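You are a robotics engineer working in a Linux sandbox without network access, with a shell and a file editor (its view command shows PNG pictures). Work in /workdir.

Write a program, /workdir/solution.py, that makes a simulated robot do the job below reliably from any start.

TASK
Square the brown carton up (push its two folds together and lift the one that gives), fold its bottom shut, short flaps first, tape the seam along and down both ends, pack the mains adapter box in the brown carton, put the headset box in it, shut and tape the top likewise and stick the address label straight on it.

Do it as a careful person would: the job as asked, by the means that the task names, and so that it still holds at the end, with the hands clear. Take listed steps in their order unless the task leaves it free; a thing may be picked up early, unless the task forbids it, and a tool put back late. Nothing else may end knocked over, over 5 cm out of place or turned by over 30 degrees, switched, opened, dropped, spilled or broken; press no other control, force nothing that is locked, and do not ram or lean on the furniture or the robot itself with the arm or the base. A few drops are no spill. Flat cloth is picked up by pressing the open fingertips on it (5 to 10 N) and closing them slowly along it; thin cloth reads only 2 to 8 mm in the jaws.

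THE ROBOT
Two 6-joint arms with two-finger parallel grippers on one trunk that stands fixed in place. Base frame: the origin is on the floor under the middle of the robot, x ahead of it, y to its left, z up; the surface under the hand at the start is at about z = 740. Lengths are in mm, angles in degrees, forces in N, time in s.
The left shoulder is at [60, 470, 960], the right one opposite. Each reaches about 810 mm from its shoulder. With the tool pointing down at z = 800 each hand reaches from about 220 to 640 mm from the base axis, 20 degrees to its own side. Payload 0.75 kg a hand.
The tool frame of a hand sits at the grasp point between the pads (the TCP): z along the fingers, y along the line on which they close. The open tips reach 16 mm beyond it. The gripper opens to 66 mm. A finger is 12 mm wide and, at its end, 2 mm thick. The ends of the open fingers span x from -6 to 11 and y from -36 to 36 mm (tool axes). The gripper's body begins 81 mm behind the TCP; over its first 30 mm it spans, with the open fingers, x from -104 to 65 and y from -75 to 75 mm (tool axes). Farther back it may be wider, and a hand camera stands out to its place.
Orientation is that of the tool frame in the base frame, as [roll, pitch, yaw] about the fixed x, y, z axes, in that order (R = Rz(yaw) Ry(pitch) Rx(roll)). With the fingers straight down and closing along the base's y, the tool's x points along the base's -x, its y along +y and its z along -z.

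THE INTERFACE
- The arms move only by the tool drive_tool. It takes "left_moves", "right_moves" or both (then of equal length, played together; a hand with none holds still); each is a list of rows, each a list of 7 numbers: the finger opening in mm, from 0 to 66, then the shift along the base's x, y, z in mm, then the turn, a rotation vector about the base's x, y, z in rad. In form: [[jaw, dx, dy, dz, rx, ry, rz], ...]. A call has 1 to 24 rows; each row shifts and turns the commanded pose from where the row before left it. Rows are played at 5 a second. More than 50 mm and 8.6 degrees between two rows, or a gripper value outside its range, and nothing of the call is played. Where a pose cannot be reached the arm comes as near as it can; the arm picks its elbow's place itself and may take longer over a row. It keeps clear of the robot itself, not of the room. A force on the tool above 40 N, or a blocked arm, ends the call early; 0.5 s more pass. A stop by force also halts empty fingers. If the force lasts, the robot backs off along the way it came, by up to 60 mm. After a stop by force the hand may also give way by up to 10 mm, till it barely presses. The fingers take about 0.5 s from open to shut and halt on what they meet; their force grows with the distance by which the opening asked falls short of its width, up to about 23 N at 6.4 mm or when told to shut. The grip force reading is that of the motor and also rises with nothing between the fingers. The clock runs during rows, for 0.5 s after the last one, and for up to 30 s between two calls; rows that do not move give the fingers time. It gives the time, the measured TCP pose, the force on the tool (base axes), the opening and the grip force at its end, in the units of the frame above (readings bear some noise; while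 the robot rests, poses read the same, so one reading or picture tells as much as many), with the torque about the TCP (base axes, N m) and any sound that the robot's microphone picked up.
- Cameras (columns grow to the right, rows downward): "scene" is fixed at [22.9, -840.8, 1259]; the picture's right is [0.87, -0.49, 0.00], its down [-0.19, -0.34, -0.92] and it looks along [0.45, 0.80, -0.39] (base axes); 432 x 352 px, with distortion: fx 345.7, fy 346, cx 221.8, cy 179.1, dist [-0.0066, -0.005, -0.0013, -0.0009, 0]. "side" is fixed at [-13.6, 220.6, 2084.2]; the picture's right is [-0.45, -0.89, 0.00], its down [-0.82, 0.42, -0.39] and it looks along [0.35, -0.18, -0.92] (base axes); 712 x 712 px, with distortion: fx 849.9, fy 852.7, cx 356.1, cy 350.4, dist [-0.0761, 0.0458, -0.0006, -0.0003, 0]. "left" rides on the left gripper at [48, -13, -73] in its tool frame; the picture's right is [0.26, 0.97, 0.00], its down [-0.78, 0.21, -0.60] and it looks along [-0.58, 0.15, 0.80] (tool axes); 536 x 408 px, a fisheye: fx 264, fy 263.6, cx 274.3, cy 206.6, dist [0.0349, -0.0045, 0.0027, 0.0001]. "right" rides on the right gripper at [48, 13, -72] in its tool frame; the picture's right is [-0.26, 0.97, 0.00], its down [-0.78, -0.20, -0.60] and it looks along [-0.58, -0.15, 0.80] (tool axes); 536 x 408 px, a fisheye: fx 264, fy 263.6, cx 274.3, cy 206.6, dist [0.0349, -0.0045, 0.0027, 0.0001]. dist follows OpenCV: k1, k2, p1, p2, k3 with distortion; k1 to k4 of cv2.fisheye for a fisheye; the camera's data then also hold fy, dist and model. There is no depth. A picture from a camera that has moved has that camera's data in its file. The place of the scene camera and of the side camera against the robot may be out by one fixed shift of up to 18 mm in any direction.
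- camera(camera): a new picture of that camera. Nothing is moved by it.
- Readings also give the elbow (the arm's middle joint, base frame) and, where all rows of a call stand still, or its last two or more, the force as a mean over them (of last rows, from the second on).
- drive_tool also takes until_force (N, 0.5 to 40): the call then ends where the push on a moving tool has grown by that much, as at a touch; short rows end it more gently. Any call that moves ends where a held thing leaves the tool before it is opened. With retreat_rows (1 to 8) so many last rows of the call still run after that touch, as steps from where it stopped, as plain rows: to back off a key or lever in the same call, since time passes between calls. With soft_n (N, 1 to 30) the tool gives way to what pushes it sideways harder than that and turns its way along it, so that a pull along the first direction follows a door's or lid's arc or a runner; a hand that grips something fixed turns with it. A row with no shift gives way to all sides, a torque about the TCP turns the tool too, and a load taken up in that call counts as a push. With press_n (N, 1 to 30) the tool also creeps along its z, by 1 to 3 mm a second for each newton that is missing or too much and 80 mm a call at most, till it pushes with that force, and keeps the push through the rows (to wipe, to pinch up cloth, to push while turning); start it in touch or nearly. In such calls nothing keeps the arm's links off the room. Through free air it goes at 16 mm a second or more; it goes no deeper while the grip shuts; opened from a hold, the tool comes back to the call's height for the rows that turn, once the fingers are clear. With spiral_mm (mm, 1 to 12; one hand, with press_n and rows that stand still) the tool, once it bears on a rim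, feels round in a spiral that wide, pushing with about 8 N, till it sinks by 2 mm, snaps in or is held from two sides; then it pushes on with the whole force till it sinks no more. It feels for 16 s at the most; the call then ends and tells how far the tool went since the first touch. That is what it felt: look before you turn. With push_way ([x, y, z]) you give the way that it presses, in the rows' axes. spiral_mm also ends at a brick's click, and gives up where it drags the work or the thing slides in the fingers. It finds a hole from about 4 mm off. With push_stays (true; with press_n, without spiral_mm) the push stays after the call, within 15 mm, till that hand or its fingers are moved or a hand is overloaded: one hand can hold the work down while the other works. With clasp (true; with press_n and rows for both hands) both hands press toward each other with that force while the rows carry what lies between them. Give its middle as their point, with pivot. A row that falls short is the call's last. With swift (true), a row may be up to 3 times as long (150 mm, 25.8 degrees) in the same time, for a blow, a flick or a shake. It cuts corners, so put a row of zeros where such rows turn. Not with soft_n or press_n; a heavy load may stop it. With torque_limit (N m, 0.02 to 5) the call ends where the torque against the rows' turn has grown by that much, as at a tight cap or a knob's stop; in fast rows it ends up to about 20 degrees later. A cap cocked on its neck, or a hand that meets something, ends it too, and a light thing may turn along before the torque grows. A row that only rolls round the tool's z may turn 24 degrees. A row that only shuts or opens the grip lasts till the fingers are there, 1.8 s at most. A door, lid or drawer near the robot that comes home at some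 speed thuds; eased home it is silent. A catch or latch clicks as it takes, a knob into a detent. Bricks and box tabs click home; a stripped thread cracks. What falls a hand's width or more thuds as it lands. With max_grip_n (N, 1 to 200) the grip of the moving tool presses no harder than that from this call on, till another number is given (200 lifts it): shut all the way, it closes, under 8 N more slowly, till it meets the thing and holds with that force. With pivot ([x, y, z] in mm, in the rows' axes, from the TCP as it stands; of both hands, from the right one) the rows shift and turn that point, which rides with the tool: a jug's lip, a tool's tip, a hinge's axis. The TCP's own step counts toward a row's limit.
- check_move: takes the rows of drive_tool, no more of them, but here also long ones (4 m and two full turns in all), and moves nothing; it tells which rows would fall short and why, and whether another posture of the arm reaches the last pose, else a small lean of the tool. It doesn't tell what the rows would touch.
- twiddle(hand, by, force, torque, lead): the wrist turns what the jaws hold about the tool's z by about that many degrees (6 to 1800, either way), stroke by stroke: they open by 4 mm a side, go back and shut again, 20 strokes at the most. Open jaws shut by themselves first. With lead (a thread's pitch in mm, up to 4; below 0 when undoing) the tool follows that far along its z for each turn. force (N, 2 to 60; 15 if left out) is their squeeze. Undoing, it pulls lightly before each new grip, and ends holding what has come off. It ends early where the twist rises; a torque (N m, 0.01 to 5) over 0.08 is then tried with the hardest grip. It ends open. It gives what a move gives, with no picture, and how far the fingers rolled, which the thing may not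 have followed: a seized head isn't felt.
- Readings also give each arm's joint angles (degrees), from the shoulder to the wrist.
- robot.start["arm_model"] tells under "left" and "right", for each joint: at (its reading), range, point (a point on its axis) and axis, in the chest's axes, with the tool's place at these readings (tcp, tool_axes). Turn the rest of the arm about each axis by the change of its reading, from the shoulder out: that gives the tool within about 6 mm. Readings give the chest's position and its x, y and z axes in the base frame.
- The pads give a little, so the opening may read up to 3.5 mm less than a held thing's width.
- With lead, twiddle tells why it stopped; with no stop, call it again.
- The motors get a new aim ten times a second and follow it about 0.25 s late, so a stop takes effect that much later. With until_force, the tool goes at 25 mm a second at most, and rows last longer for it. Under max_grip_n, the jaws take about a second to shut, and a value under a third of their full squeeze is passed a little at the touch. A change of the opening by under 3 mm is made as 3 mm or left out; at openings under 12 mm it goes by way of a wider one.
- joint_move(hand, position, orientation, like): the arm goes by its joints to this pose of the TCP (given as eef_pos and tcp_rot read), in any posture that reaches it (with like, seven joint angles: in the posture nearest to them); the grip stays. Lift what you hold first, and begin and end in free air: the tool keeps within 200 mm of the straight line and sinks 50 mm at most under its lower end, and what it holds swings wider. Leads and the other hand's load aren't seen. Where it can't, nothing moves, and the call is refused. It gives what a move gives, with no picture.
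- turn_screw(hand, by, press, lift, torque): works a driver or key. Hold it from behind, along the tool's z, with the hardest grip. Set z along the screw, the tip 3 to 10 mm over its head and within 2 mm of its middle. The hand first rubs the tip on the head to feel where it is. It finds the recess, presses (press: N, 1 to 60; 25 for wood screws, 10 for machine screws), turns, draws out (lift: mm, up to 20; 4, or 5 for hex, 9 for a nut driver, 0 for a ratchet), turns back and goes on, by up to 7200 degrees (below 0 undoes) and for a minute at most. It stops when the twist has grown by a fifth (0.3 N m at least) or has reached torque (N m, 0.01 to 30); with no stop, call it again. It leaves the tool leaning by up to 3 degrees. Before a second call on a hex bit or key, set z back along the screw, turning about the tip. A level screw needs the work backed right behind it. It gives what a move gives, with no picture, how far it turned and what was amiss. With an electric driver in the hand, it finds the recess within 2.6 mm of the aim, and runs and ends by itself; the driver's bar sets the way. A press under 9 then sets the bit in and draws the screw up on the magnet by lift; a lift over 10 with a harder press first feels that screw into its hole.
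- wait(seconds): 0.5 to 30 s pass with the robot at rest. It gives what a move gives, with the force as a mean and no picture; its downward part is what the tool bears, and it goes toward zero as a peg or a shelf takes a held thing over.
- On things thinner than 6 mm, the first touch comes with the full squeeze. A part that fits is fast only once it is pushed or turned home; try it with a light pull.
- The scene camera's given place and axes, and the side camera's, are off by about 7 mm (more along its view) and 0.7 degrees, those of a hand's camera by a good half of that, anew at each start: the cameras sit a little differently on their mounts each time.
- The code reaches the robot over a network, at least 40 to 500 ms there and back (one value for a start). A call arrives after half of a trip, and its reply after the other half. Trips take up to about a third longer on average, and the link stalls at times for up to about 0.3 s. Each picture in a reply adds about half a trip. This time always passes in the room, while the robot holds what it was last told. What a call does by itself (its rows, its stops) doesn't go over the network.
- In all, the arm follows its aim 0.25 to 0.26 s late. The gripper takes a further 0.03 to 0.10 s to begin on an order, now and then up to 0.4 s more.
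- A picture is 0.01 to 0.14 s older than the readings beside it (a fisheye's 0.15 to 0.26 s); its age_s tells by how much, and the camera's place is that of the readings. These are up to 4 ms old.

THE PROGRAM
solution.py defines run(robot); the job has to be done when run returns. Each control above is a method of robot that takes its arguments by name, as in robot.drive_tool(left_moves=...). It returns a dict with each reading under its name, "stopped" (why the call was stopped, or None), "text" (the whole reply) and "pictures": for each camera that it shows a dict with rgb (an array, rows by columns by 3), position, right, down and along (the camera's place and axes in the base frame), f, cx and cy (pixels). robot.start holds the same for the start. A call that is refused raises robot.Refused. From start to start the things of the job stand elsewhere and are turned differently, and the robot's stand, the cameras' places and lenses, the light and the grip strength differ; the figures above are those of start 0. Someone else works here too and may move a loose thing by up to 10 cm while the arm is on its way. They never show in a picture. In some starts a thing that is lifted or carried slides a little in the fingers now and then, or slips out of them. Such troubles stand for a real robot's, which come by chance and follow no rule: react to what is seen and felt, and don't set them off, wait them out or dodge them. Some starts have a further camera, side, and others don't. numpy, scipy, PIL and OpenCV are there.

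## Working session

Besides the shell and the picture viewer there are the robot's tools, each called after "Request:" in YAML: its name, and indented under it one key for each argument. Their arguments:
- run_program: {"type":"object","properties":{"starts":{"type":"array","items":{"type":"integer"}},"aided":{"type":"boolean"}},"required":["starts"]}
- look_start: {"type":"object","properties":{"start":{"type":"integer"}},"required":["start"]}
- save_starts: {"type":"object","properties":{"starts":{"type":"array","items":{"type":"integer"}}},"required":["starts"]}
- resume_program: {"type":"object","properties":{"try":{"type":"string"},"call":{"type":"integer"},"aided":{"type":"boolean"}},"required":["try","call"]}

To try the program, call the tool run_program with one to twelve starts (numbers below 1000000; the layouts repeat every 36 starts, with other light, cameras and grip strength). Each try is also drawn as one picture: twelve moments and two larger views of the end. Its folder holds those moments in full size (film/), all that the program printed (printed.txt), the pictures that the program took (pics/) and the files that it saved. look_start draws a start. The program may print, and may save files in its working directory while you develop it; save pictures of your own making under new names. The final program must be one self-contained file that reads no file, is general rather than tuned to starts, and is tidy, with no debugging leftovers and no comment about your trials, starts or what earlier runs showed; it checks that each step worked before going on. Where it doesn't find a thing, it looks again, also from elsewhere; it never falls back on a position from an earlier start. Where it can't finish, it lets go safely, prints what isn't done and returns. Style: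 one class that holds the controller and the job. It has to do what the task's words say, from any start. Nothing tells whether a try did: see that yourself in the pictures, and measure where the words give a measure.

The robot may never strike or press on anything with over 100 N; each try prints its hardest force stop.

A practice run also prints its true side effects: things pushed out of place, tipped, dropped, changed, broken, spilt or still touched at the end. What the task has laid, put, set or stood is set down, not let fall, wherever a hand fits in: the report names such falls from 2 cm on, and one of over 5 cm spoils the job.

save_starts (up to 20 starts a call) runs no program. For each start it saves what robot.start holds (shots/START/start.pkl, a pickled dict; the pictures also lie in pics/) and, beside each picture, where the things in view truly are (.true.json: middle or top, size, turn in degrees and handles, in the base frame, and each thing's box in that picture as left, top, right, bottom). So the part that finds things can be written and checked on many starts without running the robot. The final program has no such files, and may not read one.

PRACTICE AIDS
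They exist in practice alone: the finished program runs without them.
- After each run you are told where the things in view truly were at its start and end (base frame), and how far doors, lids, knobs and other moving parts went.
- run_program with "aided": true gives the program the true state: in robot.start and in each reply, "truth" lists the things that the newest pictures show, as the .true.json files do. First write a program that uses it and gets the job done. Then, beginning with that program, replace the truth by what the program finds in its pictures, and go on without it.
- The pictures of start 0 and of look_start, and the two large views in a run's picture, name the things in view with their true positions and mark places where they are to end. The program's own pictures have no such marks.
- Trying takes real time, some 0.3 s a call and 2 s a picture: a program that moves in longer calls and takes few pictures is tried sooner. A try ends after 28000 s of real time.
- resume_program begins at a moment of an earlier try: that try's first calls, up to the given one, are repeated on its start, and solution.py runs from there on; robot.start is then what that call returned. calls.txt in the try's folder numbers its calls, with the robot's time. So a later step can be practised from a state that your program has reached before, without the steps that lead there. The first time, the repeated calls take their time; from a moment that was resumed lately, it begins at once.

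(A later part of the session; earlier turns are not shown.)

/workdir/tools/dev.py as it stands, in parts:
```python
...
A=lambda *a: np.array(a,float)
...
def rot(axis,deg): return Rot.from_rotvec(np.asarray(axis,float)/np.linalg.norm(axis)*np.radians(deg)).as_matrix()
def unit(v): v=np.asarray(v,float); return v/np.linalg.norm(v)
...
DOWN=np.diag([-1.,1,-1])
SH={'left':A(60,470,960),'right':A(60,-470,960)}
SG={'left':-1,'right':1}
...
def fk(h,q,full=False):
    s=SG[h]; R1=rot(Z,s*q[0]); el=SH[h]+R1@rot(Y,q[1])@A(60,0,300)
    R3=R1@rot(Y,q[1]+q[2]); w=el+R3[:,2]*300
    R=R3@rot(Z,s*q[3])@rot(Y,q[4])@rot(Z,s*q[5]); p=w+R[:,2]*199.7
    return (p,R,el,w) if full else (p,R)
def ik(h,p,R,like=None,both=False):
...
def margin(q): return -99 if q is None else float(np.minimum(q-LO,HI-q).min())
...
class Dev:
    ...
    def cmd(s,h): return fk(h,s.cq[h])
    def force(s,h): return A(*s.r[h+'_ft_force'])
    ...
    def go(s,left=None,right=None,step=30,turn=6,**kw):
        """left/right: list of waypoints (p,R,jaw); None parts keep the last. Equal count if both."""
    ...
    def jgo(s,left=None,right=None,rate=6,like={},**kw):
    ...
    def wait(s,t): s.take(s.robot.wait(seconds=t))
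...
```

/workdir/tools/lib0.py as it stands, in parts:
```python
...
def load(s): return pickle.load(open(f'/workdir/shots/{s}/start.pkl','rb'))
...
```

Request:
resume_program:
  try: "024_start17"
  call: 22
  aided: true

```text
start 17: the program ran to its end; ended at 81 s after 19 calls; force stops 0; side effects: none; picture: runs/026_start17/film.png
truly, at the start (base frame, mm): brown carton middle [366.0, 0.0, 742.0], turned -90.0 degrees; mains adapter box middle [370.0, 208.0, 758.0], turned -178.0 degrees; brown carton inside top [321.0, 0.0, 818.0], turned -90.0 degrees; headset box middle [370.0, 327.0, 756.0], turned 116.0 degrees; address label middle [481.0, 255.0, 815.0], turned -90.0 degrees; brown carton front bottom flap middle [277.0, 0.0, 742.0], turned to 0.0 degrees (shut 90.0, open 0.0); brown carton left bottom flap middle [281.0, 35.0, 748.0], turned to 0.0 degrees (shut 90.0, open 0.0); brown carton left wall middle [366.0, 35.0, 748.0], turned to 2.0 degrees (shut 90.0, open 0.0); brown carton back bottom flap middle [277.0, -150.0, 751.0], turned to 0.0 degrees (shut 90.0, open 0.0); brown carton back wall middle [366.0, -150.0, 751.0], turned to 178.0 degrees (shut 90.0, open 0.0); brown carton left top flap middle [451.0, 35.0, 748.0], turned to 0.0 degrees (shut 90.0, open 0.0); brown carton front top flap middle [455.0, 0.0, 742.0], turned to 0.0 degrees (shut 90.0, open 0.0); brown carton back top flap middle [455.0, -150.0, 751.0], turned to 0.0 degrees (shut 90.0, open 0.0); label feeder middle [507.0, 255.0, 777.0], turned -90.0 degrees; blue tape gun middle [400.0, -411.0, 769.0], turned 10.0 degrees
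truly, at the end (base frame, mm): brown carton middle [332.0, -23.0, 866.0], turned -70.0 degrees; mains adapter box middle [367.0, 221.0, 758.0], turned -178.0 degrees; brown carton inside top [404.0, 3.0, 911.0], turned -70.0 degrees; headset box middle [370.0, 327.0, 756.0], turned 116.0 degrees; address label middle [481.0, 255.0, 815.0], turned -90.0 degrees; brown carton left bottom flap middle [366.0, 54.0, 951.0], turned to -1.3 degrees (shut 90.0, open 0.0); brown carton right bottom flap middle [435.0, -166.0, 950.0], turned to -14.7 degrees (shut 90.0, open 0.0); brown carton front bottom flap middle [333.0, -22.0, 955.0], turned to 1.1 degrees (shut 90.0, open 0.0); brown carton back bottom flap middle [470.0, -83.0, 955.0], turned to 4.2 degrees (shut 90.0, open 0.0); brown carton left wall middle [366.0, 53.0, 866.0], turned to 46.4 degrees (shut 90.0, open 0.0); brown carton right wall middle [439.0, -158.0, 866.0], turned to 46.4 degrees (shut 90.0, open 0.0); brown carton back wall middle [473.0, -82.0, 866.0], turned to 133.6 degrees (shut 90.0, open 0.0); brown carton left top flap middle [366.0, 53.0, 782.0], turned to -0.6 degrees (shut 90.0, open 0.0); brown carton right top flap middle [438.0, -158.0, 782.0], turned to -1.2 degrees (shut 90.0, open 0.0); brown carton front top flap middle [332.0, -23.0, 778.0], turned to 0.1 degrees (shut 90.0, open 0.0); brown carton back top flap middle [473.0, -82.0, 778.0], turned to 0.0 degrees (shut 90.0, open 0.0)
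truly, parts that move: brown carton front bottom flap turns from 90 (shut) to 0 (open) degrees: 0 at the start, -0.4 to 1.1 on the way, 1.1 at the end; brown carton left bottom flap turns from 90 (shut) to 0 (open) degrees: 0 at the start, -1.3 to 0 on the way, -1.3 at the end; brown carton left wall turns from 90 (shut) to 0 (open) degrees: 2 at the start, 2 to 81.2 on the way, 46.4 at the end; brown carton back bottom flap turns from 90 (shut) to 0 (open) degrees: 0 at the start, -2.7 to 8.8 on the way, 4.2 at the end; brown carton back wall turns from 90 (shut) to 0 (open) degrees: 178 at the start, 98.8 to 178 on the way, 133.6 at the end; brown carton left top flap turns from 90 (shut) to 0 (open) degrees: 0 at the start, -0.6 to 0 on the way, -0.6 at the end; brown carton front top flap turns from 90 (shut) to 0 (open) degrees: 0 at the start, -1.6 to 1.3 on the way, 0.1 at the end; brown carton back top flap turns from 90 (shut) to 0 (open) degrees: 0 at the start, -2.9 to 1.6 on the way, 0 at the end
[395. -56.   0.] 16.9 -91.57848992513522
above t=59 |l [ 404   37 1011] e[4 2 4] F[-2  3  1] g44 |r [ 393 -150 1014] e[ 9 -6 12] F[4 0 9] g44
in t=61 |l [410  23 975] e[3 5 0] F[-6  7 -1] g44 |r [ 401 -141 1012] e[ 18 -11  37] F[ 1 -8 26] g43
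pinch t=62 |l [411  23 974] e[ 3  4 -1] F[-7  7  1] g2 |r [ 397 -134 1013] e[14 -4 38] F[ 0 -4 22] g0
c[363  26 866] yaw-92 tilt90 walls  20 159  20 botFBLR   0   8   0  -6 top  -1  -2   0   0
90 t=67 |l [427  49 975] e[-3 -3  0] F[-7  8  0] g2 |r [ 363 -167  981] e[ 3 -3  6] F[-8 -5 -2] g0
c[315 -55 867] yaw-84 tilt90 walls  81  98  81 botFBLR   0   4   0  -7 top   1   1   0  -1
c[323 -56 866] yaw-81 tilt90 walls  80  99  80 botFBLR   0   4   0  -8 top   0   0   0  -1
c[327 -57 867] yaw-78 tilt90 walls  77 102  77 botFBLR   0   4   0  -9 top   0   0   0  -1
c[330 -56 867] yaw-77 tilt90 walls  76 103  76 botFBLR   0   4   0  -9 top   0   0   0  -1
c[332 -23 866] yaw-70 tilt90 walls  46 133  46 botFBLR   1   4  -1 -14 top   0   0   0  -1
```

```bash
cd /workdir
cat > solution.py <<'E'
import sys; sys.path.insert(0,'/workdir/tools')
from sq import *
def run(robot):
    d=Dev(robot); rng=np.random.default_rng(1); log=[]
    d.go(left=(d.cmd('left')[0]*A(1,1,0)+1100*Z,),right=(d.cmd('right')[0]*A(1,1,0)+1100*Z,))
    for i in range(14):
        W={}
        for h in SH:
            for _ in range(200):
                p=A(rng.uniform(280,450),-SG[h]*rng.uniform(150,420),rng.uniform(930,1100)); R=rot(rng.normal(size=3),rng.uniform(0,50))@DOWN
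                q=ik(h,p,R)
                if margin(q)>15 and q[4]>20: W[h]=(p,R); break
        q0={h:d.cq[h] for h in SH}; d.jgo(**W,like={h:ik(h,*W[h]) for h in W}); log.append({h:(q0[h],d.cq[h],d.q(h),d.force(h)) for h in SH})
        for k in range(3):
            q0={h:d.cq[h] for h in SH}; s=(25,8,3)[k]
            d.go(**{h:(d.cmd(h)[0]+s*unit(rng.normal(size=3)),rot(rng.normal(size=3),s/4)@d.cmd(h)[1]) for h in SH},step=10); log.append({h:(q0[h],d.cq[h],d.q(h),d.force(h)) for h in SH})
        q0={h:d.cq[h] for h in SH}; d.wait(1); log.append({h:(q0[h],d.cq[h],d.q(h),d.force(h)) for h in SH})
    pickle.dump(log,open('log.pkl','wb'))
E
```

```text
(no output)
```

Request:
run_program:
  starts: [17,24]
  aided: true

```text
start 17: the program crashed; ended at 0 s after 0 calls; force stops 0; side effects: none; picture: runs/027_start17/film.png
truly, at the start (base frame, mm): brown carton middle [366.0, 0.0, 742.0], turned -90.0 degrees; mains adapter box middle [370.0, 208.0, 758.0], turned -178.0 degrees; brown carton inside top [321.0, 0.0, 818.0], turned -90.0 degrees; headset box middle [370.0, 327.0, 756.0], turned 116.0 degrees; address label middle [481.0, 255.0, 815.0], turned -90.0 degrees; brown carton front bottom flap middle [277.0, 0.0, 742.0], turned to 0.0 degrees (shut 90.0, open 0.0); brown carton left bottom flap middle [281.0, 35.0, 748.0], turned to 0.0 degrees (shut 90.0, open 0.0); brown carton left wall middle [366.0, 35.0, 748.0], turned to 2.0 degrees (shut 90.0, open 0.0); brown carton back bottom flap middle [277.0, -150.0, 751.0], turned to 0.0 degrees (shut 90.0, open 0.0); brown carton back wall middle [366.0, -150.0, 751.0], turned to 178.0 degrees (shut 90.0, open 0.0); brown carton left top flap middle [451.0, 35.0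, 748.0], turned to 0.0 degrees (shut 90.0, open 0.0); brown carton front top flap middle [455.0, 0.0, 742.0], turned to 0.0 degrees (shut 90.0, open 0.0); brown carton back top flap middle [455.0, -150.0, 751.0], turned to 0.0 degrees (shut 90.0, open 0.0); label feeder middle [507.0, 255.0, 777.0], turned -90.0 degrees; blue tape gun middle [400.0, -411.0, 769.0], turned 10.0 degrees
truly, at the end (base frame, mm): brown carton middle [366.0, 0.0, 742.0], turned -90.0 degrees; mains adapter box middle [370.0, 208.0, 758.0], turned -178.0 degrees; brown carton inside top [321.0, 0.0, 818.0], turned -90.0 degrees; headset box middle [370.0, 327.0, 756.0], turned 116.0 degrees; address label middle [481.0, 255.0, 815.0], turned -90.0 degrees; brown carton front bottom flap middle [277.0, 0.0, 742.0], turned to 0.0 degrees (shut 90.0, open 0.0); brown carton left bottom flap middle [281.0, 35.0, 748.0], turned to 0.0 degrees (shut 90.0, open 0.0); brown carton left wall middle [366.0, 35.0, 748.0], turned to 2.0 degrees (shut 90.0, open 0.0); brown carton back bottom flap middle [277.0, -150.0, 751.0], turned to 0.0 degrees (shut 90.0, open 0.0); brown carton back wall middle [366.0, -150.0, 751.0], turned to 178.0 degrees (shut 90.0, open 0.0); brown carton left top flap middle [451.0, 35.0, 748.0], turned to 0.0 degrees (shut 90.0, open 0.0); brown carton front top flap middle [455.0, 0.0, 742.0], turned to 0.0 degrees (shut 90.0, open 0.0); brown carton back top flap middle [455.0, -150.0, 751.0], turned to 0.0 degrees (shut 90.0, open 0.0); label feeder middle [507.0, 255.0, 777.0], turned -90.0 degrees; blue tape gun middle [400.0, -411.0, 769.0], turned 10.0 degrees
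truly, parts that move: brown carton front bottom flap turns from 90 (shut) to 0 (open) degrees: 0 at the start, 0 to 0 on the way, 0 at the end; brown carton left bottom flap turns from 90 (shut) to 0 (open) degrees: 0 at the start, 0 to 0 on the way, 0 at the end; brown carton left wall turns from 90 (shut) to 0 (open) degrees: 2 at the start, 2 to 2 on the way, 2 at the end; brown carton back bottom flap turns from 90 (shut) to 0 (open) degrees: 0 at the start, 0 to 0 on the way, 0 at the end; brown carton back wall turns from 90 (shut) to 0 (open) degrees: 178 at the start, 178 to 178 on the way, 178 at the end; brown carton left top flap turns from 90 (shut) to 0 (open) degrees: 0 at the start, 0 to 0 on the way, 0 at the end; brown carton front top flap turns from 90 (shut) to 0 (open) degrees: 0 at the start, 0 to 0 on the way, 0 at the end; brown carton back top flap turns from 90 (shut) to 0 (open) degrees: 0 at the start, 0 to 0 on the way, 0 at the end
Traceback (most recent call last):
  File "solution.py", line 5, in run
    d.go(left=(d.cmd('left')[0]*A(1,1,0)+1100*Z,),right=(d.cmd('right')[0]*A(1,1,0)+1100*Z,))
    ~~~~^^^^^^^^^^^^^^^^^^^^^^^^^^^^^^^^^^^^^^^^^^^^^^^^^^^^^^^^^^^^^^^^^^^^^^^^^^^^^^^^^^^^^
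  File "/workdir/tools/dev.py", line 100, in go
    if q is None or margin(q-s.off[h])<0 or np.abs(q-Q[h][-1]).max()>60: raise RuntimeError(f'{h} unreachable wp{i} t{t:.2f} {b[0]} q={q} from {Q[h][-1]}')
                                                                         ^^^^^^^^^^^^^^^^^^^^^^^^^^^^^^^^^^^^^^^^^^^^^^^^^^^^^^^^^^^^^^^^^^^^^^^^^^^^^^^^^^
RuntimeError: right unreachable wp0 t1.00 [ 286.2  -16.8 1100. ] q=None from [ 63.4  39.2  27.4   0.2 114.8  63. ]

start 24: the program crashed; ended at 0 s after 0 calls; force stops 0; side effects: none; picture: runs/027_start24/film.png
truly, at the start (base frame, mm): brown carton middle [366.0, -50.0, 742.0], turned -90.0 degrees; mains adapter box middle [244.0, 263.0, 758.0], turned -97.0 degrees; brown carton inside top [321.0, -50.0, 818.0], turned -90.0 degrees; headset box middle [380.0, 165.0, 756.0], turned -121.0 degrees; address label middle [481.0, 205.0, 815.0], turned -90.0 degrees; label feeder middle [507.0, 205.0, 777.0], turned -90.0 degrees; brown carton left wall middle [366.0, -15.0, 748.0], turned to 2.0 degrees (shut 90.0, open 0.0); brown carton left bottom flap middle [281.0, -15.0, 748.0], turned to 0.0 degrees (shut 90.0, open 0.0); brown carton front bottom flap middle [277.0, -50.0, 742.0], turned to 0.0 degrees (shut 90.0, open 0.0); brown carton left top flap middle [451.0, -15.0, 748.0], turned to 0.0 degrees (shut 90.0, open 0.0); brown carton front top flap middle [455.0, -50.0, 742.0], turned to 0.0 degrees (shut 90.0, open 0.0); brown carton back wall middle [366.0, -200.0, 751.0], turned to 178.0 degrees (shut 90.0, open 0.0); brown carton back bottom flap middle [277.0, -200.0, 751.0], turned to 0.0 degrees (shut 90.0, open 0.0); brown carton back top flap middle [455.0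, -200.0, 751.0], turned to 0.0 degrees (shut 90.0, open 0.0)
truly, at the end (base frame, mm): brown carton middle [366.0, -50.0, 742.0], turned -90.0 degrees; mains adapter box middle [244.0, 263.0, 758.0], turned -97.0 degrees; brown carton inside top [321.0, -50.0, 818.0], turned -90.0 degrees; headset box middle [380.0, 165.0, 756.0], turned -121.0 degrees; address label middle [481.0, 205.0, 815.0], turned -90.0 degrees; label feeder middle [507.0, 205.0, 777.0], turned -90.0 degrees; brown carton left wall middle [366.0, -15.0, 748.0], turned to 2.0 degrees (shut 90.0, open 0.0); brown carton left bottom flap middle [281.0, -15.0, 748.0], turned to 0.0 degrees (shut 90.0, open 0.0); brown carton front bottom flap middle [277.0, -50.0, 742.0], turned to 0.0 degrees (shut 90.0, open 0.0); brown carton left top flap middle [451.0, -15.0, 748.0], turned to 0.0 degrees (shut 90.0, open 0.0); brown carton front top flap middle [455.0, -50.0, 742.0], turned to 0.0 degrees (shut 90.0, open 0.0); brown carton back wall middle [366.0, -200.0, 751.0], turned to 178.0 degrees (shut 90.0, open 0.0); brown carton back bottom flap middle [277.0, -200.0, 751.0], turned to 0.0 degrees (shut 90.0, open 0.0); brown carton back top flap middle [455.0, -200.0, 751.0], turned to 0.0 degrees (shut 90.0, open 0.0)
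truly, parts that move: brown carton left wall turns from 90 (shut) to 0 (open) degrees: 2 at the start, 2 to 2 on the way, 2 at the end; brown carton left bottom flap turns from 90 (shut) to 0 (open) degrees: 0 at the start, 0 to 0 on the way, 0 at the end; brown carton front bottom flap turns from 90 (shut) to 0 (open) degrees: 0 at the start, 0 to 0 on the way, 0 at the end; brown carton left top flap turns from 90 (shut) to 0 (open) degrees: 0 at the start, 0 to 0 on the way, 0 at the end; brown carton front top flap turns from 90 (shut) to 0 (open) degrees: 0 at the start, 0 to 0 on the way, 0 at the end; brown carton back wall turns from 90 (shut) to 0 (open) degrees: 178 at the start, 178 to 178 on the way, 178 at the end; brown carton back bottom flap turns from 90 (shut) to 0 (open) degrees: 0 at the start, 0 to 0 on the way, 0 at the end; brown carton back top flap turns from 90 (shut) to 0 (open) degrees: 0 at the start, 0 to 0 on the way, 0 at the end
Traceback (most recent call last):
  File "solution.py", line 5, in run
    d.go(left=(d.cmd('left')[0]*A(1,1,0)+1100*Z,),right=(d.cmd('right')[0]*A(1,1,0)+1100*Z,))
    ~~~~^^^^^^^^^^^^^^^^^^^^^^^^^^^^^^^^^^^^^^^^^^^^^^^^^^^^^^^^^^^^^^^^^^^^^^^^^^^^^^^^^^^^^
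  File "/workdir/tools/dev.py", line 100, in go
    if q is None or margin(q-s.off[h])<0 or np.abs(q-Q[h][-1]).max()>60: raise RuntimeError(f'{h} unreachable wp{i} t{t:.2f} {b[0]} q={q} from {Q[h][-1]}')
                                                                         ^^^^^^^^^^^^^^^^^^^^^^^^^^^^^^^^^^^^^^^^^^^^^^^^^^^^^^^^^^^^^^^^^^^^^^^^^^^^^^^^^^
RuntimeError: right unreachable wp0 t1.00 [ 347.3  -55.4 1100. ] q=None from [ 55.2  41.8  20.1   0.2 119.5  54.8]
```

```bash
cd /workdir; sed -i '/1100\*Z/d' solution.py
```

```text
(no output)
```

Request:
run_program:
  starts: [17,24]
  aided: true

```text
start 17: the program ran to its end; ended at 111 s after 70 calls; force stops 0; side effects: none; picture: runs/028_start17/film.png
truly, at the start (base frame, mm): brown carton middle [366.0, 0.0, 742.0], turned -90.0 degrees; mains adapter box middle [370.0, 208.0, 758.0], turned -178.0 degrees; brown carton inside top [321.0, 0.0, 818.0], turned -90.0 degrees; headset box middle [370.0, 327.0, 756.0], turned 116.0 degrees; address label middle [481.0, 255.0, 815.0], turned -90.0 degrees; brown carton front bottom flap middle [277.0, 0.0, 742.0], turned to 0.0 degrees (shut 90.0, open 0.0); brown carton left bottom flap middle [281.0, 35.0, 748.0], turned to 0.0 degrees (shut 90.0, open 0.0); brown carton left wall middle [366.0, 35.0, 748.0], turned to 2.0 degrees (shut 90.0, open 0.0); brown carton back bottom flap middle [277.0, -150.0, 751.0], turned to 0.0 degrees (shut 90.0, open 0.0); brown carton back wall middle [366.0, -150.0, 751.0], turned to 178.0 degrees (shut 90.0, open 0.0); brown carton left top flap middle [451.0, 35.0, 748.0], turned to 0.0 degrees (shut 90.0, open 0.0); brown carton front top flap middle [455.0, 0.0, 742.0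], turned to 0.0 degrees (shut 90.0, open 0.0); brown carton back top flap middle [455.0, -150.0, 751.0], turned to 0.0 degrees (shut 90.0, open 0.0); label feeder middle [507.0, 255.0, 777.0], turned -90.0 degrees; blue tape gun middle [400.0, -411.0, 769.0], turned 10.0 degrees
truly, at the end (base frame, mm): brown carton middle [366.0, 0.0, 742.0], turned -90.0 degrees; mains adapter box middle [370.0, 208.0, 758.0], turned -178.0 degrees; brown carton inside top [321.0, 0.0, 818.0], turned -90.0 degrees; headset box middle [370.0, 327.0, 756.0], turned 116.0 degrees; address label middle [481.0, 255.0, 815.0], turned -90.0 degrees; blue tape gun middle [400.0, -411.0, 769.0], turned 10.0 degrees; label feeder middle [507.0, 255.0, 777.0], turned -90.0 degrees; brown carton right top flap middle [451.0, -185.0, 744.0], turned to -0.0 degrees (shut 90.0, open 0.0); brown carton right wall middle [366.0, -185.0, 744.0], turned to 2.0 degrees (shut 90.0, open 0.0); brown carton back top flap middle [455.0, -150.0, 751.0], turned to 0.0 degrees (shut 90.0, open 0.0); brown carton back wall middle [366.0, -150.0, 751.0], turned to 178.0 degrees (shut 90.0, open 0.0); brown carton right bottom flap middle [281.0, -185.0, 744.0], turned to -0.0 degrees (shut 90.0, open 0.0); brown carton back bottom flap middle [277.0, -150.0, 751.0], turned to 0.0 degrees (shut 90.0, open 0.0); burnt heater middle [456.0, -669.0, 783.0], turned -90.0 degrees; heater stand middle [456.0, -695.0, 748.0], turned -90.0 degrees; new heater middle [456.0, -721.0, 783.0], turned -90.0 degrees
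truly, parts that move: brown carton front bottom flap turns from 90 (shut) to 0 (open) degrees: 0 at the start, 0 to 0 on the way, 0 at the end; brown carton left bottom flap turns from 90 (shut) to 0 (open) degrees: 0 at the start, 0 to 0 on the way, 0 at the end; brown carton left wall turns from 90 (shut) to 0 (open) degrees: 2 at the start, 2 to 2 on the way, 2 at the end; brown carton back bottom flap turns from 90 (shut) to 0 (open) degrees: 0 at the start, 0 to 0 on the way, 0 at the end; brown carton back wall turns from 90 (shut) to 0 (open) degrees: 178 at the start, 178 to 178 on the way, 178 at the end; brown carton left top flap turns from 90 (shut) to 0 (open) degrees: 0 at the start, 0 to 0 on the way, 0 at the end; brown carton front top flap turns from 90 (shut) to 0 (open) degrees: 0 at the start, 0 to 0 on the way, 0 at the end; brown carton back top flap turns from 90 (shut) to 0 (open) degrees: 0 at the start, 0 to 0 on the way, 0 at the end

start 24: the program ran to its end; ended at 96 s after 70 calls; force stops 0; side effects: none; picture: runs/028_start24/film.png
truly, at the start (base frame, mm): brown carton middle [366.0, -50.0, 742.0], turned -90.0 degrees; mains adapter box middle [244.0, 263.0, 758.0], turned -97.0 degrees; brown carton inside top [321.0, -50.0, 818.0], turned -90.0 degrees; headset box middle [380.0, 165.0, 756.0], turned -121.0 degrees; address label middle [481.0, 205.0, 815.0], turned -90.0 degrees; label feeder middle [507.0, 205.0, 777.0], turned -90.0 degrees; brown carton left wall middle [366.0, -15.0, 748.0], turned to 2.0 degrees (shut 90.0, open 0.0); brown carton left bottom flap middle [281.0, -15.0, 748.0], turned to 0.0 degrees (shut 90.0, open 0.0); brown carton front bottom flap middle [277.0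, -50.0, 742.0], turned to 0.0 degrees (shut 90.0, open 0.0); brown carton left top flap middle [451.0, -15.0, 748.0], turned to 0.0 degrees (shut 90.0, open 0.0); brown carton front top flap middle [455.0, -50.0, 742.0], turned to 0.0 degrees (shut 90.0, open 0.0); brown carton back wall middle [366.0, -200.0, 751.0], turned to 178.0 degrees (shut 90.0, open 0.0); brown carton back bottom flap middle [277.0, -200.0, 751.0], turned to 0.0 degrees (shut 90.0, open 0.0); brown carton back top flap middle [455.0, -200.0, 751.0], turned to 0.0 degrees (shut 90.0, open 0.0)
truly, at the end (base frame, mm): brown carton middle [366.0, -50.0, 742.0], turned -90.0 degrees; mains adapter box middle [244.0, 263.0, 758.0], turned -97.0 degrees; brown carton inside top [321.0, -50.0, 818.0], turned -90.0 degrees; headset box middle [380.0, 165.0, 756.0], turned -121.0 degrees; address label middle [481.0, 205.0, 815.0], turned -90.0 degrees; blue tape gun middle [400.0, -461.0, 769.0], turned 10.0 degrees; brown carton back top flap middle [455.0, -200.0, 751.0], turned to 0.0 degrees (shut 90.0, open 0.0); brown carton back wall middle [366.0, -200.0, 751.0], turned to 178.0 degrees (shut 90.0, open 0.0); label feeder middle [507.0, 205.0, 777.0], turned -90.0 degrees; brown carton back bottom flap middle [277.0, -200.0, 751.0], turned to 0.0 degrees (shut 90.0, open 0.0); brown carton front top flap middle [455.0, -50.0, 742.0], turned to 0.0 degrees (shut 90.0, open 0.0); brown carton front bottom flap middle [277.0, -50.0, 742.0], turned to 0.0 degrees (shut 90.0, open 0.0); brown carton left top flap middle [451.0, -15.0, 748.0], turned to 0.0 degrees (shut 90.0, open 0.0); brown carton left wall middle [366.0, -15.0, 748.0], turned to 2.0 degrees (shut 90.0, open 0.0); burnt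 heater middle [456.0, -719.0, 783.0], turned -90.0 degrees; kit board middle [441.0, 765.0, 749.0], turned -90.0 degrees
truly, parts that move: brown carton left wall turns from 90 (shut) to 0 (open) degrees: 2 at the start, 2 to 2 on the way, 2 at the end; brown carton left bottom flap turns from 90 (shut) to 0 (open) degrees: 0 at the start, 0 to 0 on the way, 0 at the end; brown carton front bottom flap turns from 90 (shut) to 0 (open) degrees: 0 at the start, 0 to 0 on the way, 0 at the end; brown carton left top flap turns from 90 (shut) to 0 (open) degrees: 0 at the start, 0 to 0 on the way, 0 at the end; brown carton front top flap turns from 90 (shut) to 0 (open) degrees: 0 at the start, 0 to 0 on the way, 0 at the end; brown carton back wall turns from 90 (shut) to 0 (open) degrees: 178 at the start, 178 to 178 on the way, 178 at the end; brown carton back bottom flap turns from 90 (shut) to 0 (open) degrees: 0 at the start, 0 to 0 on the way, 0 at the end; brown carton back top flap turns from 90 (shut) to 0 (open) degrees: 0 at the start, 0 to 0 on the way, 0 at the end
```

```bash
cd /workdir; cat > tools/servo.py <<'E'
import sys; sys.path.insert(0,'/workdir/tools')
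from dev import *
np.set_printoptions(precision=2)
def grav(h,q):
    p,R,el,w=fk(h,q,True); s=SG[h]; R1=rot(Z,s*q[0]); R3=R1@rot(Y,q[1]+q[2]); R4=R3@rot(Z,s*q[3])
    ax=[s*Z,R1[:,1],R1[:,1],s*R3[:,2],R4[:,1],s*R[:,2]]; pt=[SH[h],SH[h],el,w,w,w]; c=w+R[:,2]*100
    return np.array([[np.cross(m-pt[j],-Z)@ax[j]/1000 if j<=jm else 0 for m,jm in((el,1),(w,2),(c,5))] for j in range(6)])
for run in sys.argv[1:]:
    L=pickle.load(open(f'runs/{run}/log.pkl','rb'))
    for h in SH:
        q0,qc,qm=[np.array([l[h][i] for l in L]) for i in range(3)]; e=qm-qc; dq=qc-q0; G=np.array([grav(h,q) for q in qm]); k=np.arange(len(L))%5
        print(run,h)
        for j in range(6):
            m=(k<4)&(abs(dq[:,j])>1.5); Xm=np.column_stack([np.sign(dq[m,j]),np.ones(m.sum()),G[m,j].sum(1)]); c=np.linalg.lstsq(Xm,e[m,j],rcond=None)[0]
            print(' j',j+1,'n',m.sum(),'coef',c,'res %.2f'%np.std(e[m,j]-Xm@c),'raw %.2f'%np.std(e[m,j]),'creep %.2f'%np.abs(e[k==4,j]-e[k==3,j]).max())
E
python3 tools/servo.py 028_start17 028_start24
```

```text
028_start17 left
 j 1 n 26 coef [-0.27 -0.03  0.  ] res 0.22 raw 0.35 creep 0.10
 j 2 n 27 coef [-0.64 -0.99  1.3 ] res 0.25 raw 0.70 creep 0.10
 j 3 n 35 coef [-0.5   0.39 -0.42] res 0.35 raw 0.61 creep 0.10
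 j 4 n 27 coef [ 0.06 -0.33 -3.55] res 0.55 raw 0.56 creep 0.20
 j 5 n 33 coef [-0.15  0.05  2.5 ] res 0.29 raw 0.34 creep 0.20
 j 6 n 31 coef [-0.26  0.34 -0.  ] res 0.52 raw 0.58 creep 0.30
028_start17 right
 j 1 n 25 coef [-0.1  -0.29  0.  ] res 0.25 raw 0.27 creep 0.10
 j 2 n 28 coef [-0.53 -0.65  0.7 ] res 0.35 raw 0.58 creep 0.20
 j 3 n 30 coef [-0.46  3.3  -7.13] res 0.31 raw 0.55 creep 0.10
 j 4 n 27 coef [0.09 0.86 8.38] res 0.66 raw 0.69 creep 0.20
 j 5 n 29 coef [-0.21  0.87  6.21] res 0.51 raw 0.57 creep 0.10
 j 6 n 34 coef [-0.23 -0.76  0.  ] res 1.04 raw 1.06 creep 0.20
028_start24 left
 j 1 n 26 coef [-0.34 -0.21  0.  ] res 0.20 raw 0.39 creep 0.10
 j 2 n 27 coef [-0.61 -1.09  1.61] res 0.29 raw 0.69 creep 0.10
 j 3 n 35 coef [-0.45  1.3  -2.68] res 0.31 raw 0.55 creep 0.10
 j 4 n 27 coef [-0.12  0.45  1.96] res 0.39 raw 0.41 creep 0.10
 j 5 n 33 coef [-0.13  0.19 -1.83] res 0.29 raw 0.32 creep 0.10
 j 6 n 31 coef [-0.32  0.16  0.  ] res 0.44 raw 0.54 creep 0.20
028_start24 right
 j 1 n 25 coef [-0.13 -0.41  0.  ] res 0.29 raw 0.32 creep 0.10
 j 2 n 28 coef [-0.6  -1.36  1.02] res 0.37 raw 0.65 creep 0.20
 j 3 n 30 coef [-0.62  3.49 -6.31] res 0.37 raw 0.70 creep 0.10
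 j 4 n 27 coef [0.02 0.66 6.93] res 0.66 raw 0.68 creep 0.10
 j 5 n 30 coef [-0.26  0.59  7.93] res 0.53 raw 0.61 creep 0.30
 j 6 n 34 coef [-0.28 -0.81  0.  ] res 0.91 raw 0.95 creep 0.20
```

```bash
cd /workdir; cat > tools/servo.py <<'E'
import sys; sys.path.insert(0,'/workdir/tools')
from dev import *
from scipy.optimize import least_squares
np.set_printoptions(precision=2)
for run in sys.argv[1:]:
    L=pickle.load(open(f'runs/{run}/log.pkl','rb'))
    for h in SH:
        q0,qc,qm=[np.array([l[h][i] for l in L]) for i in range(3)]; k=np.arange(len(L))%5
        prev=np.vstack([q0[:1],qm[:-1]])
        def res(x):
            out=[]
            for i in range(len(L)):
                if k[i]==4: continue
                p,R=fk(h,qc[i]); q=ik(h,p+x[:3],R@Rot.from_rotvec(np.radians(x[3:6])).as_matrix(),qc[i])
                out.append(qm[i]-np.clip(prev[i],q-x[6:12],q+x[6:12]))
            return np.array(out)
        r=least_squares(lambda x:res(x).ravel(),np.r_[np.zeros(6),.3*np.ones(6)]); E=res(r.x)
        print(run,h,r.x,'\n  rms',E.std(0),'mean',E.mean(0),'big-move rms',E[::4].std(0))
E
python3 tools/servo.py 028_start17 028_start24; python3 - <<'E'
import pickle
for s in (17,24,0,5):
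    r=pickle.load(open(f'/workdir/shots/{s}/start.pkl','rb')); print([r[k] for k in('left_eef_pos','left_tcp_rot','right_eef_pos','right_tcp_rot')])
E
```

```text
028_start17 left [ 1.17  0.07  1.94 -0.03 -0.59 -0.13  0.35  0.67  0.51  0.08  0.17  0.35] 
  rms [0.14 0.3  0.26 0.28 0.26 0.3 ] mean [-0.09  0.29  0.23  0.03  0.16 -0.01] big-move rms [0.15 0.31 0.26 0.33 0.34 0.37]
028_start17 right [ 1.34  1.41  9.3  -1.11 -0.31  0.05  0.24  0.78  0.42  0.14  0.15  0.34] 
  rms [0.15 0.31 0.21 0.28 0.2  0.29] mean [ 0.07  0.23  0.21 -0.01  0.14 -0.  ] big-move rms [0.17 0.44 0.18 0.32 0.23 0.21]
028_start24 left [ 1.48 -1.01  2.48  0.53 -0.28 -0.22  0.38  0.71  0.46  0.15  0.15  0.32] 
  rms [0.16 0.3  0.26 0.27 0.22 0.3 ] mean [-0.07  0.27  0.21  0.04  0.13 -0.01] big-move rms [0.18 0.31 0.22 0.33 0.22 0.37]
028_start24 right [ 0.16 -1.17  8.91 -0.97 -0.52  0.04  0.27  0.81  0.55  0.2   0.19  0.39] 
  rms [0.18 0.35 0.28 0.25 0.23 0.33] mean [ 0.05  0.24  0.2   0.02  0.13 -0.02] big-move rms [0.18 0.46 0.35 0.25 0.23 0.19]
[[421.8, 367.3, 1024.8], [179.6, -1.1, 179.9], [286.0, -17.0, 946.0], [-178.9, -0.7, -179.6]]
[[365.6, 202.6, 979.1], [179.2, -0.9, 179.9], [347.4, -56.2, 1027.5], [-179.0, -0.9, -179.6]]
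[[370.3, 193.5, 1017.1], [179.2, -0.9, 179.9], [333.3, -115.6, 991.9], [-179.0, -0.8, -179.8]]
[[355.5, 310.3, 1004.3], [179.5, -0.9, 179.9], [348.0, -52.6, 1018.4], [-178.9, -0.8, -179.6]]
```

```bash
cd /workdir; cat > tools/servo.py <<'E'
import sys; sys.path.insert(0,'/workdir/tools')
from dev import *
from scipy.optimize import least_squares
np.set_printoptions(precision=2)
def grav(h,q):
    p,R,el,w=fk(h,q,True); s=SG[h]; R1=rot(Z,s*q[0]); R3=R1@rot(Y,q[1]+q[2]); R4=R3@rot(Z,s*q[3])
    ax=[s*Z,R1[:,1],R1[:,1],s*R3[:,2],R4[:,1],s*R[:,2]]; pt=[SH[h],SH[h],el,w,w,w]; c=w+R[:,2]*80
    return np.array([sum(m*np.cross(P-pt[j],-Z)@ax[j]/100 for m,P,jm in((1.,el,1),(.6,w,2),(.9,c,5)) if j<=jm) for j in range(6)])
for run in sys.argv[1:]:
    L=pickle.load(open(f'runs/{run}/log.pkl','rb'))
    for h in SH:
        q0,qc,qm=[np.array([l[h][i] for l in L]) for i in range(3)]; k=np.arange(len(L))%5
        prev=np.vstack([q0[:1],qm[:-1]]); G=np.array([grav(h,q) for q in qm]); P=[fk(h,q) for q in qc]
        def res(x):
            out=[]
            for i in range(len(L)):
                if k[i]==4: continue
                p,R=P[i]; q=ik(h,p+x[:3],R@Rot.from_rotvec(np.radians(x[3:6])).as_matrix(),qc[i])+G[i]*A(0,x[12],x[13],x[14],x[14],0)
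                b=x[6:12]+abs(G[i])*A(0,x[15],x[16],0,0,0)
                out.append(qm[i]-np.clip(prev[i],q-b,q+b))
            return np.array(out)
        r=least_squares(lambda x:res(x).ravel(),np.r_[np.zeros(6),.3*np.ones(6),np.zeros(5)]); E=res(r.x)
        print(run,h,r.x[:6],r.x[6:12],(r.x[12:]*10),'G',G.mean(0),'\n  rms',E.std(0),'big',E[::4].std(0))
E
python3 tools/servo.py 028_start17 028_start24
```

```text
028_start17 left [ 0.89  0.55  7.26  0.28 -1.18 -0.06] [ 0.36  0.14 -0.29  0.14  0.17  0.36] [1.45 1.   5.32 0.64 1.85] G [ 0.    7.04  4.29 -0.11 -0.09  0.  ] 
  rms [0.1  0.11 0.18 0.14 0.21 0.19] big [0.1  0.1  0.13 0.13 0.23 0.22]
028_start17 right [ 1.77  2.09 13.09 -1.41 -0.78  0.04] [0.25 0.21 0.28 0.14 0.13 0.33] [1.25 1.45 6.08 0.58 0.52] G [0.   5.46 4.47 0.03 0.08 0.  ] 
  rms [0.12 0.09 0.14 0.17 0.17 0.2 ] big [0.16 0.09 0.17 0.2  0.2  0.15]
028_start24 left [ 1.36 -0.63  7.42  0.83 -0.82 -0.13] [0.4  0.21 0.22 0.21 0.15 0.31] [1.31 1.01 5.51 0.59 0.59] G [ 0.    7.06  4.29 -0.12 -0.09  0.  ] 
  rms [0.13 0.12 0.17 0.16 0.19 0.2 ] big [0.14 0.15 0.16 0.16 0.15 0.22]
028_start24 right [ 0.98 -0.21 12.7  -1.26 -1.02  0.  ] [ 0.3  -0.03 -0.79  0.19  0.16  0.36] [1.21 1.57 7.69 1.06 3.21] G [0.   5.4  4.47 0.03 0.08 0.  ] 
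  rms [0.14 0.17 0.21 0.14 0.18 0.23] big [0.17 0.22 0.31 0.19 0.2  0.23]
```

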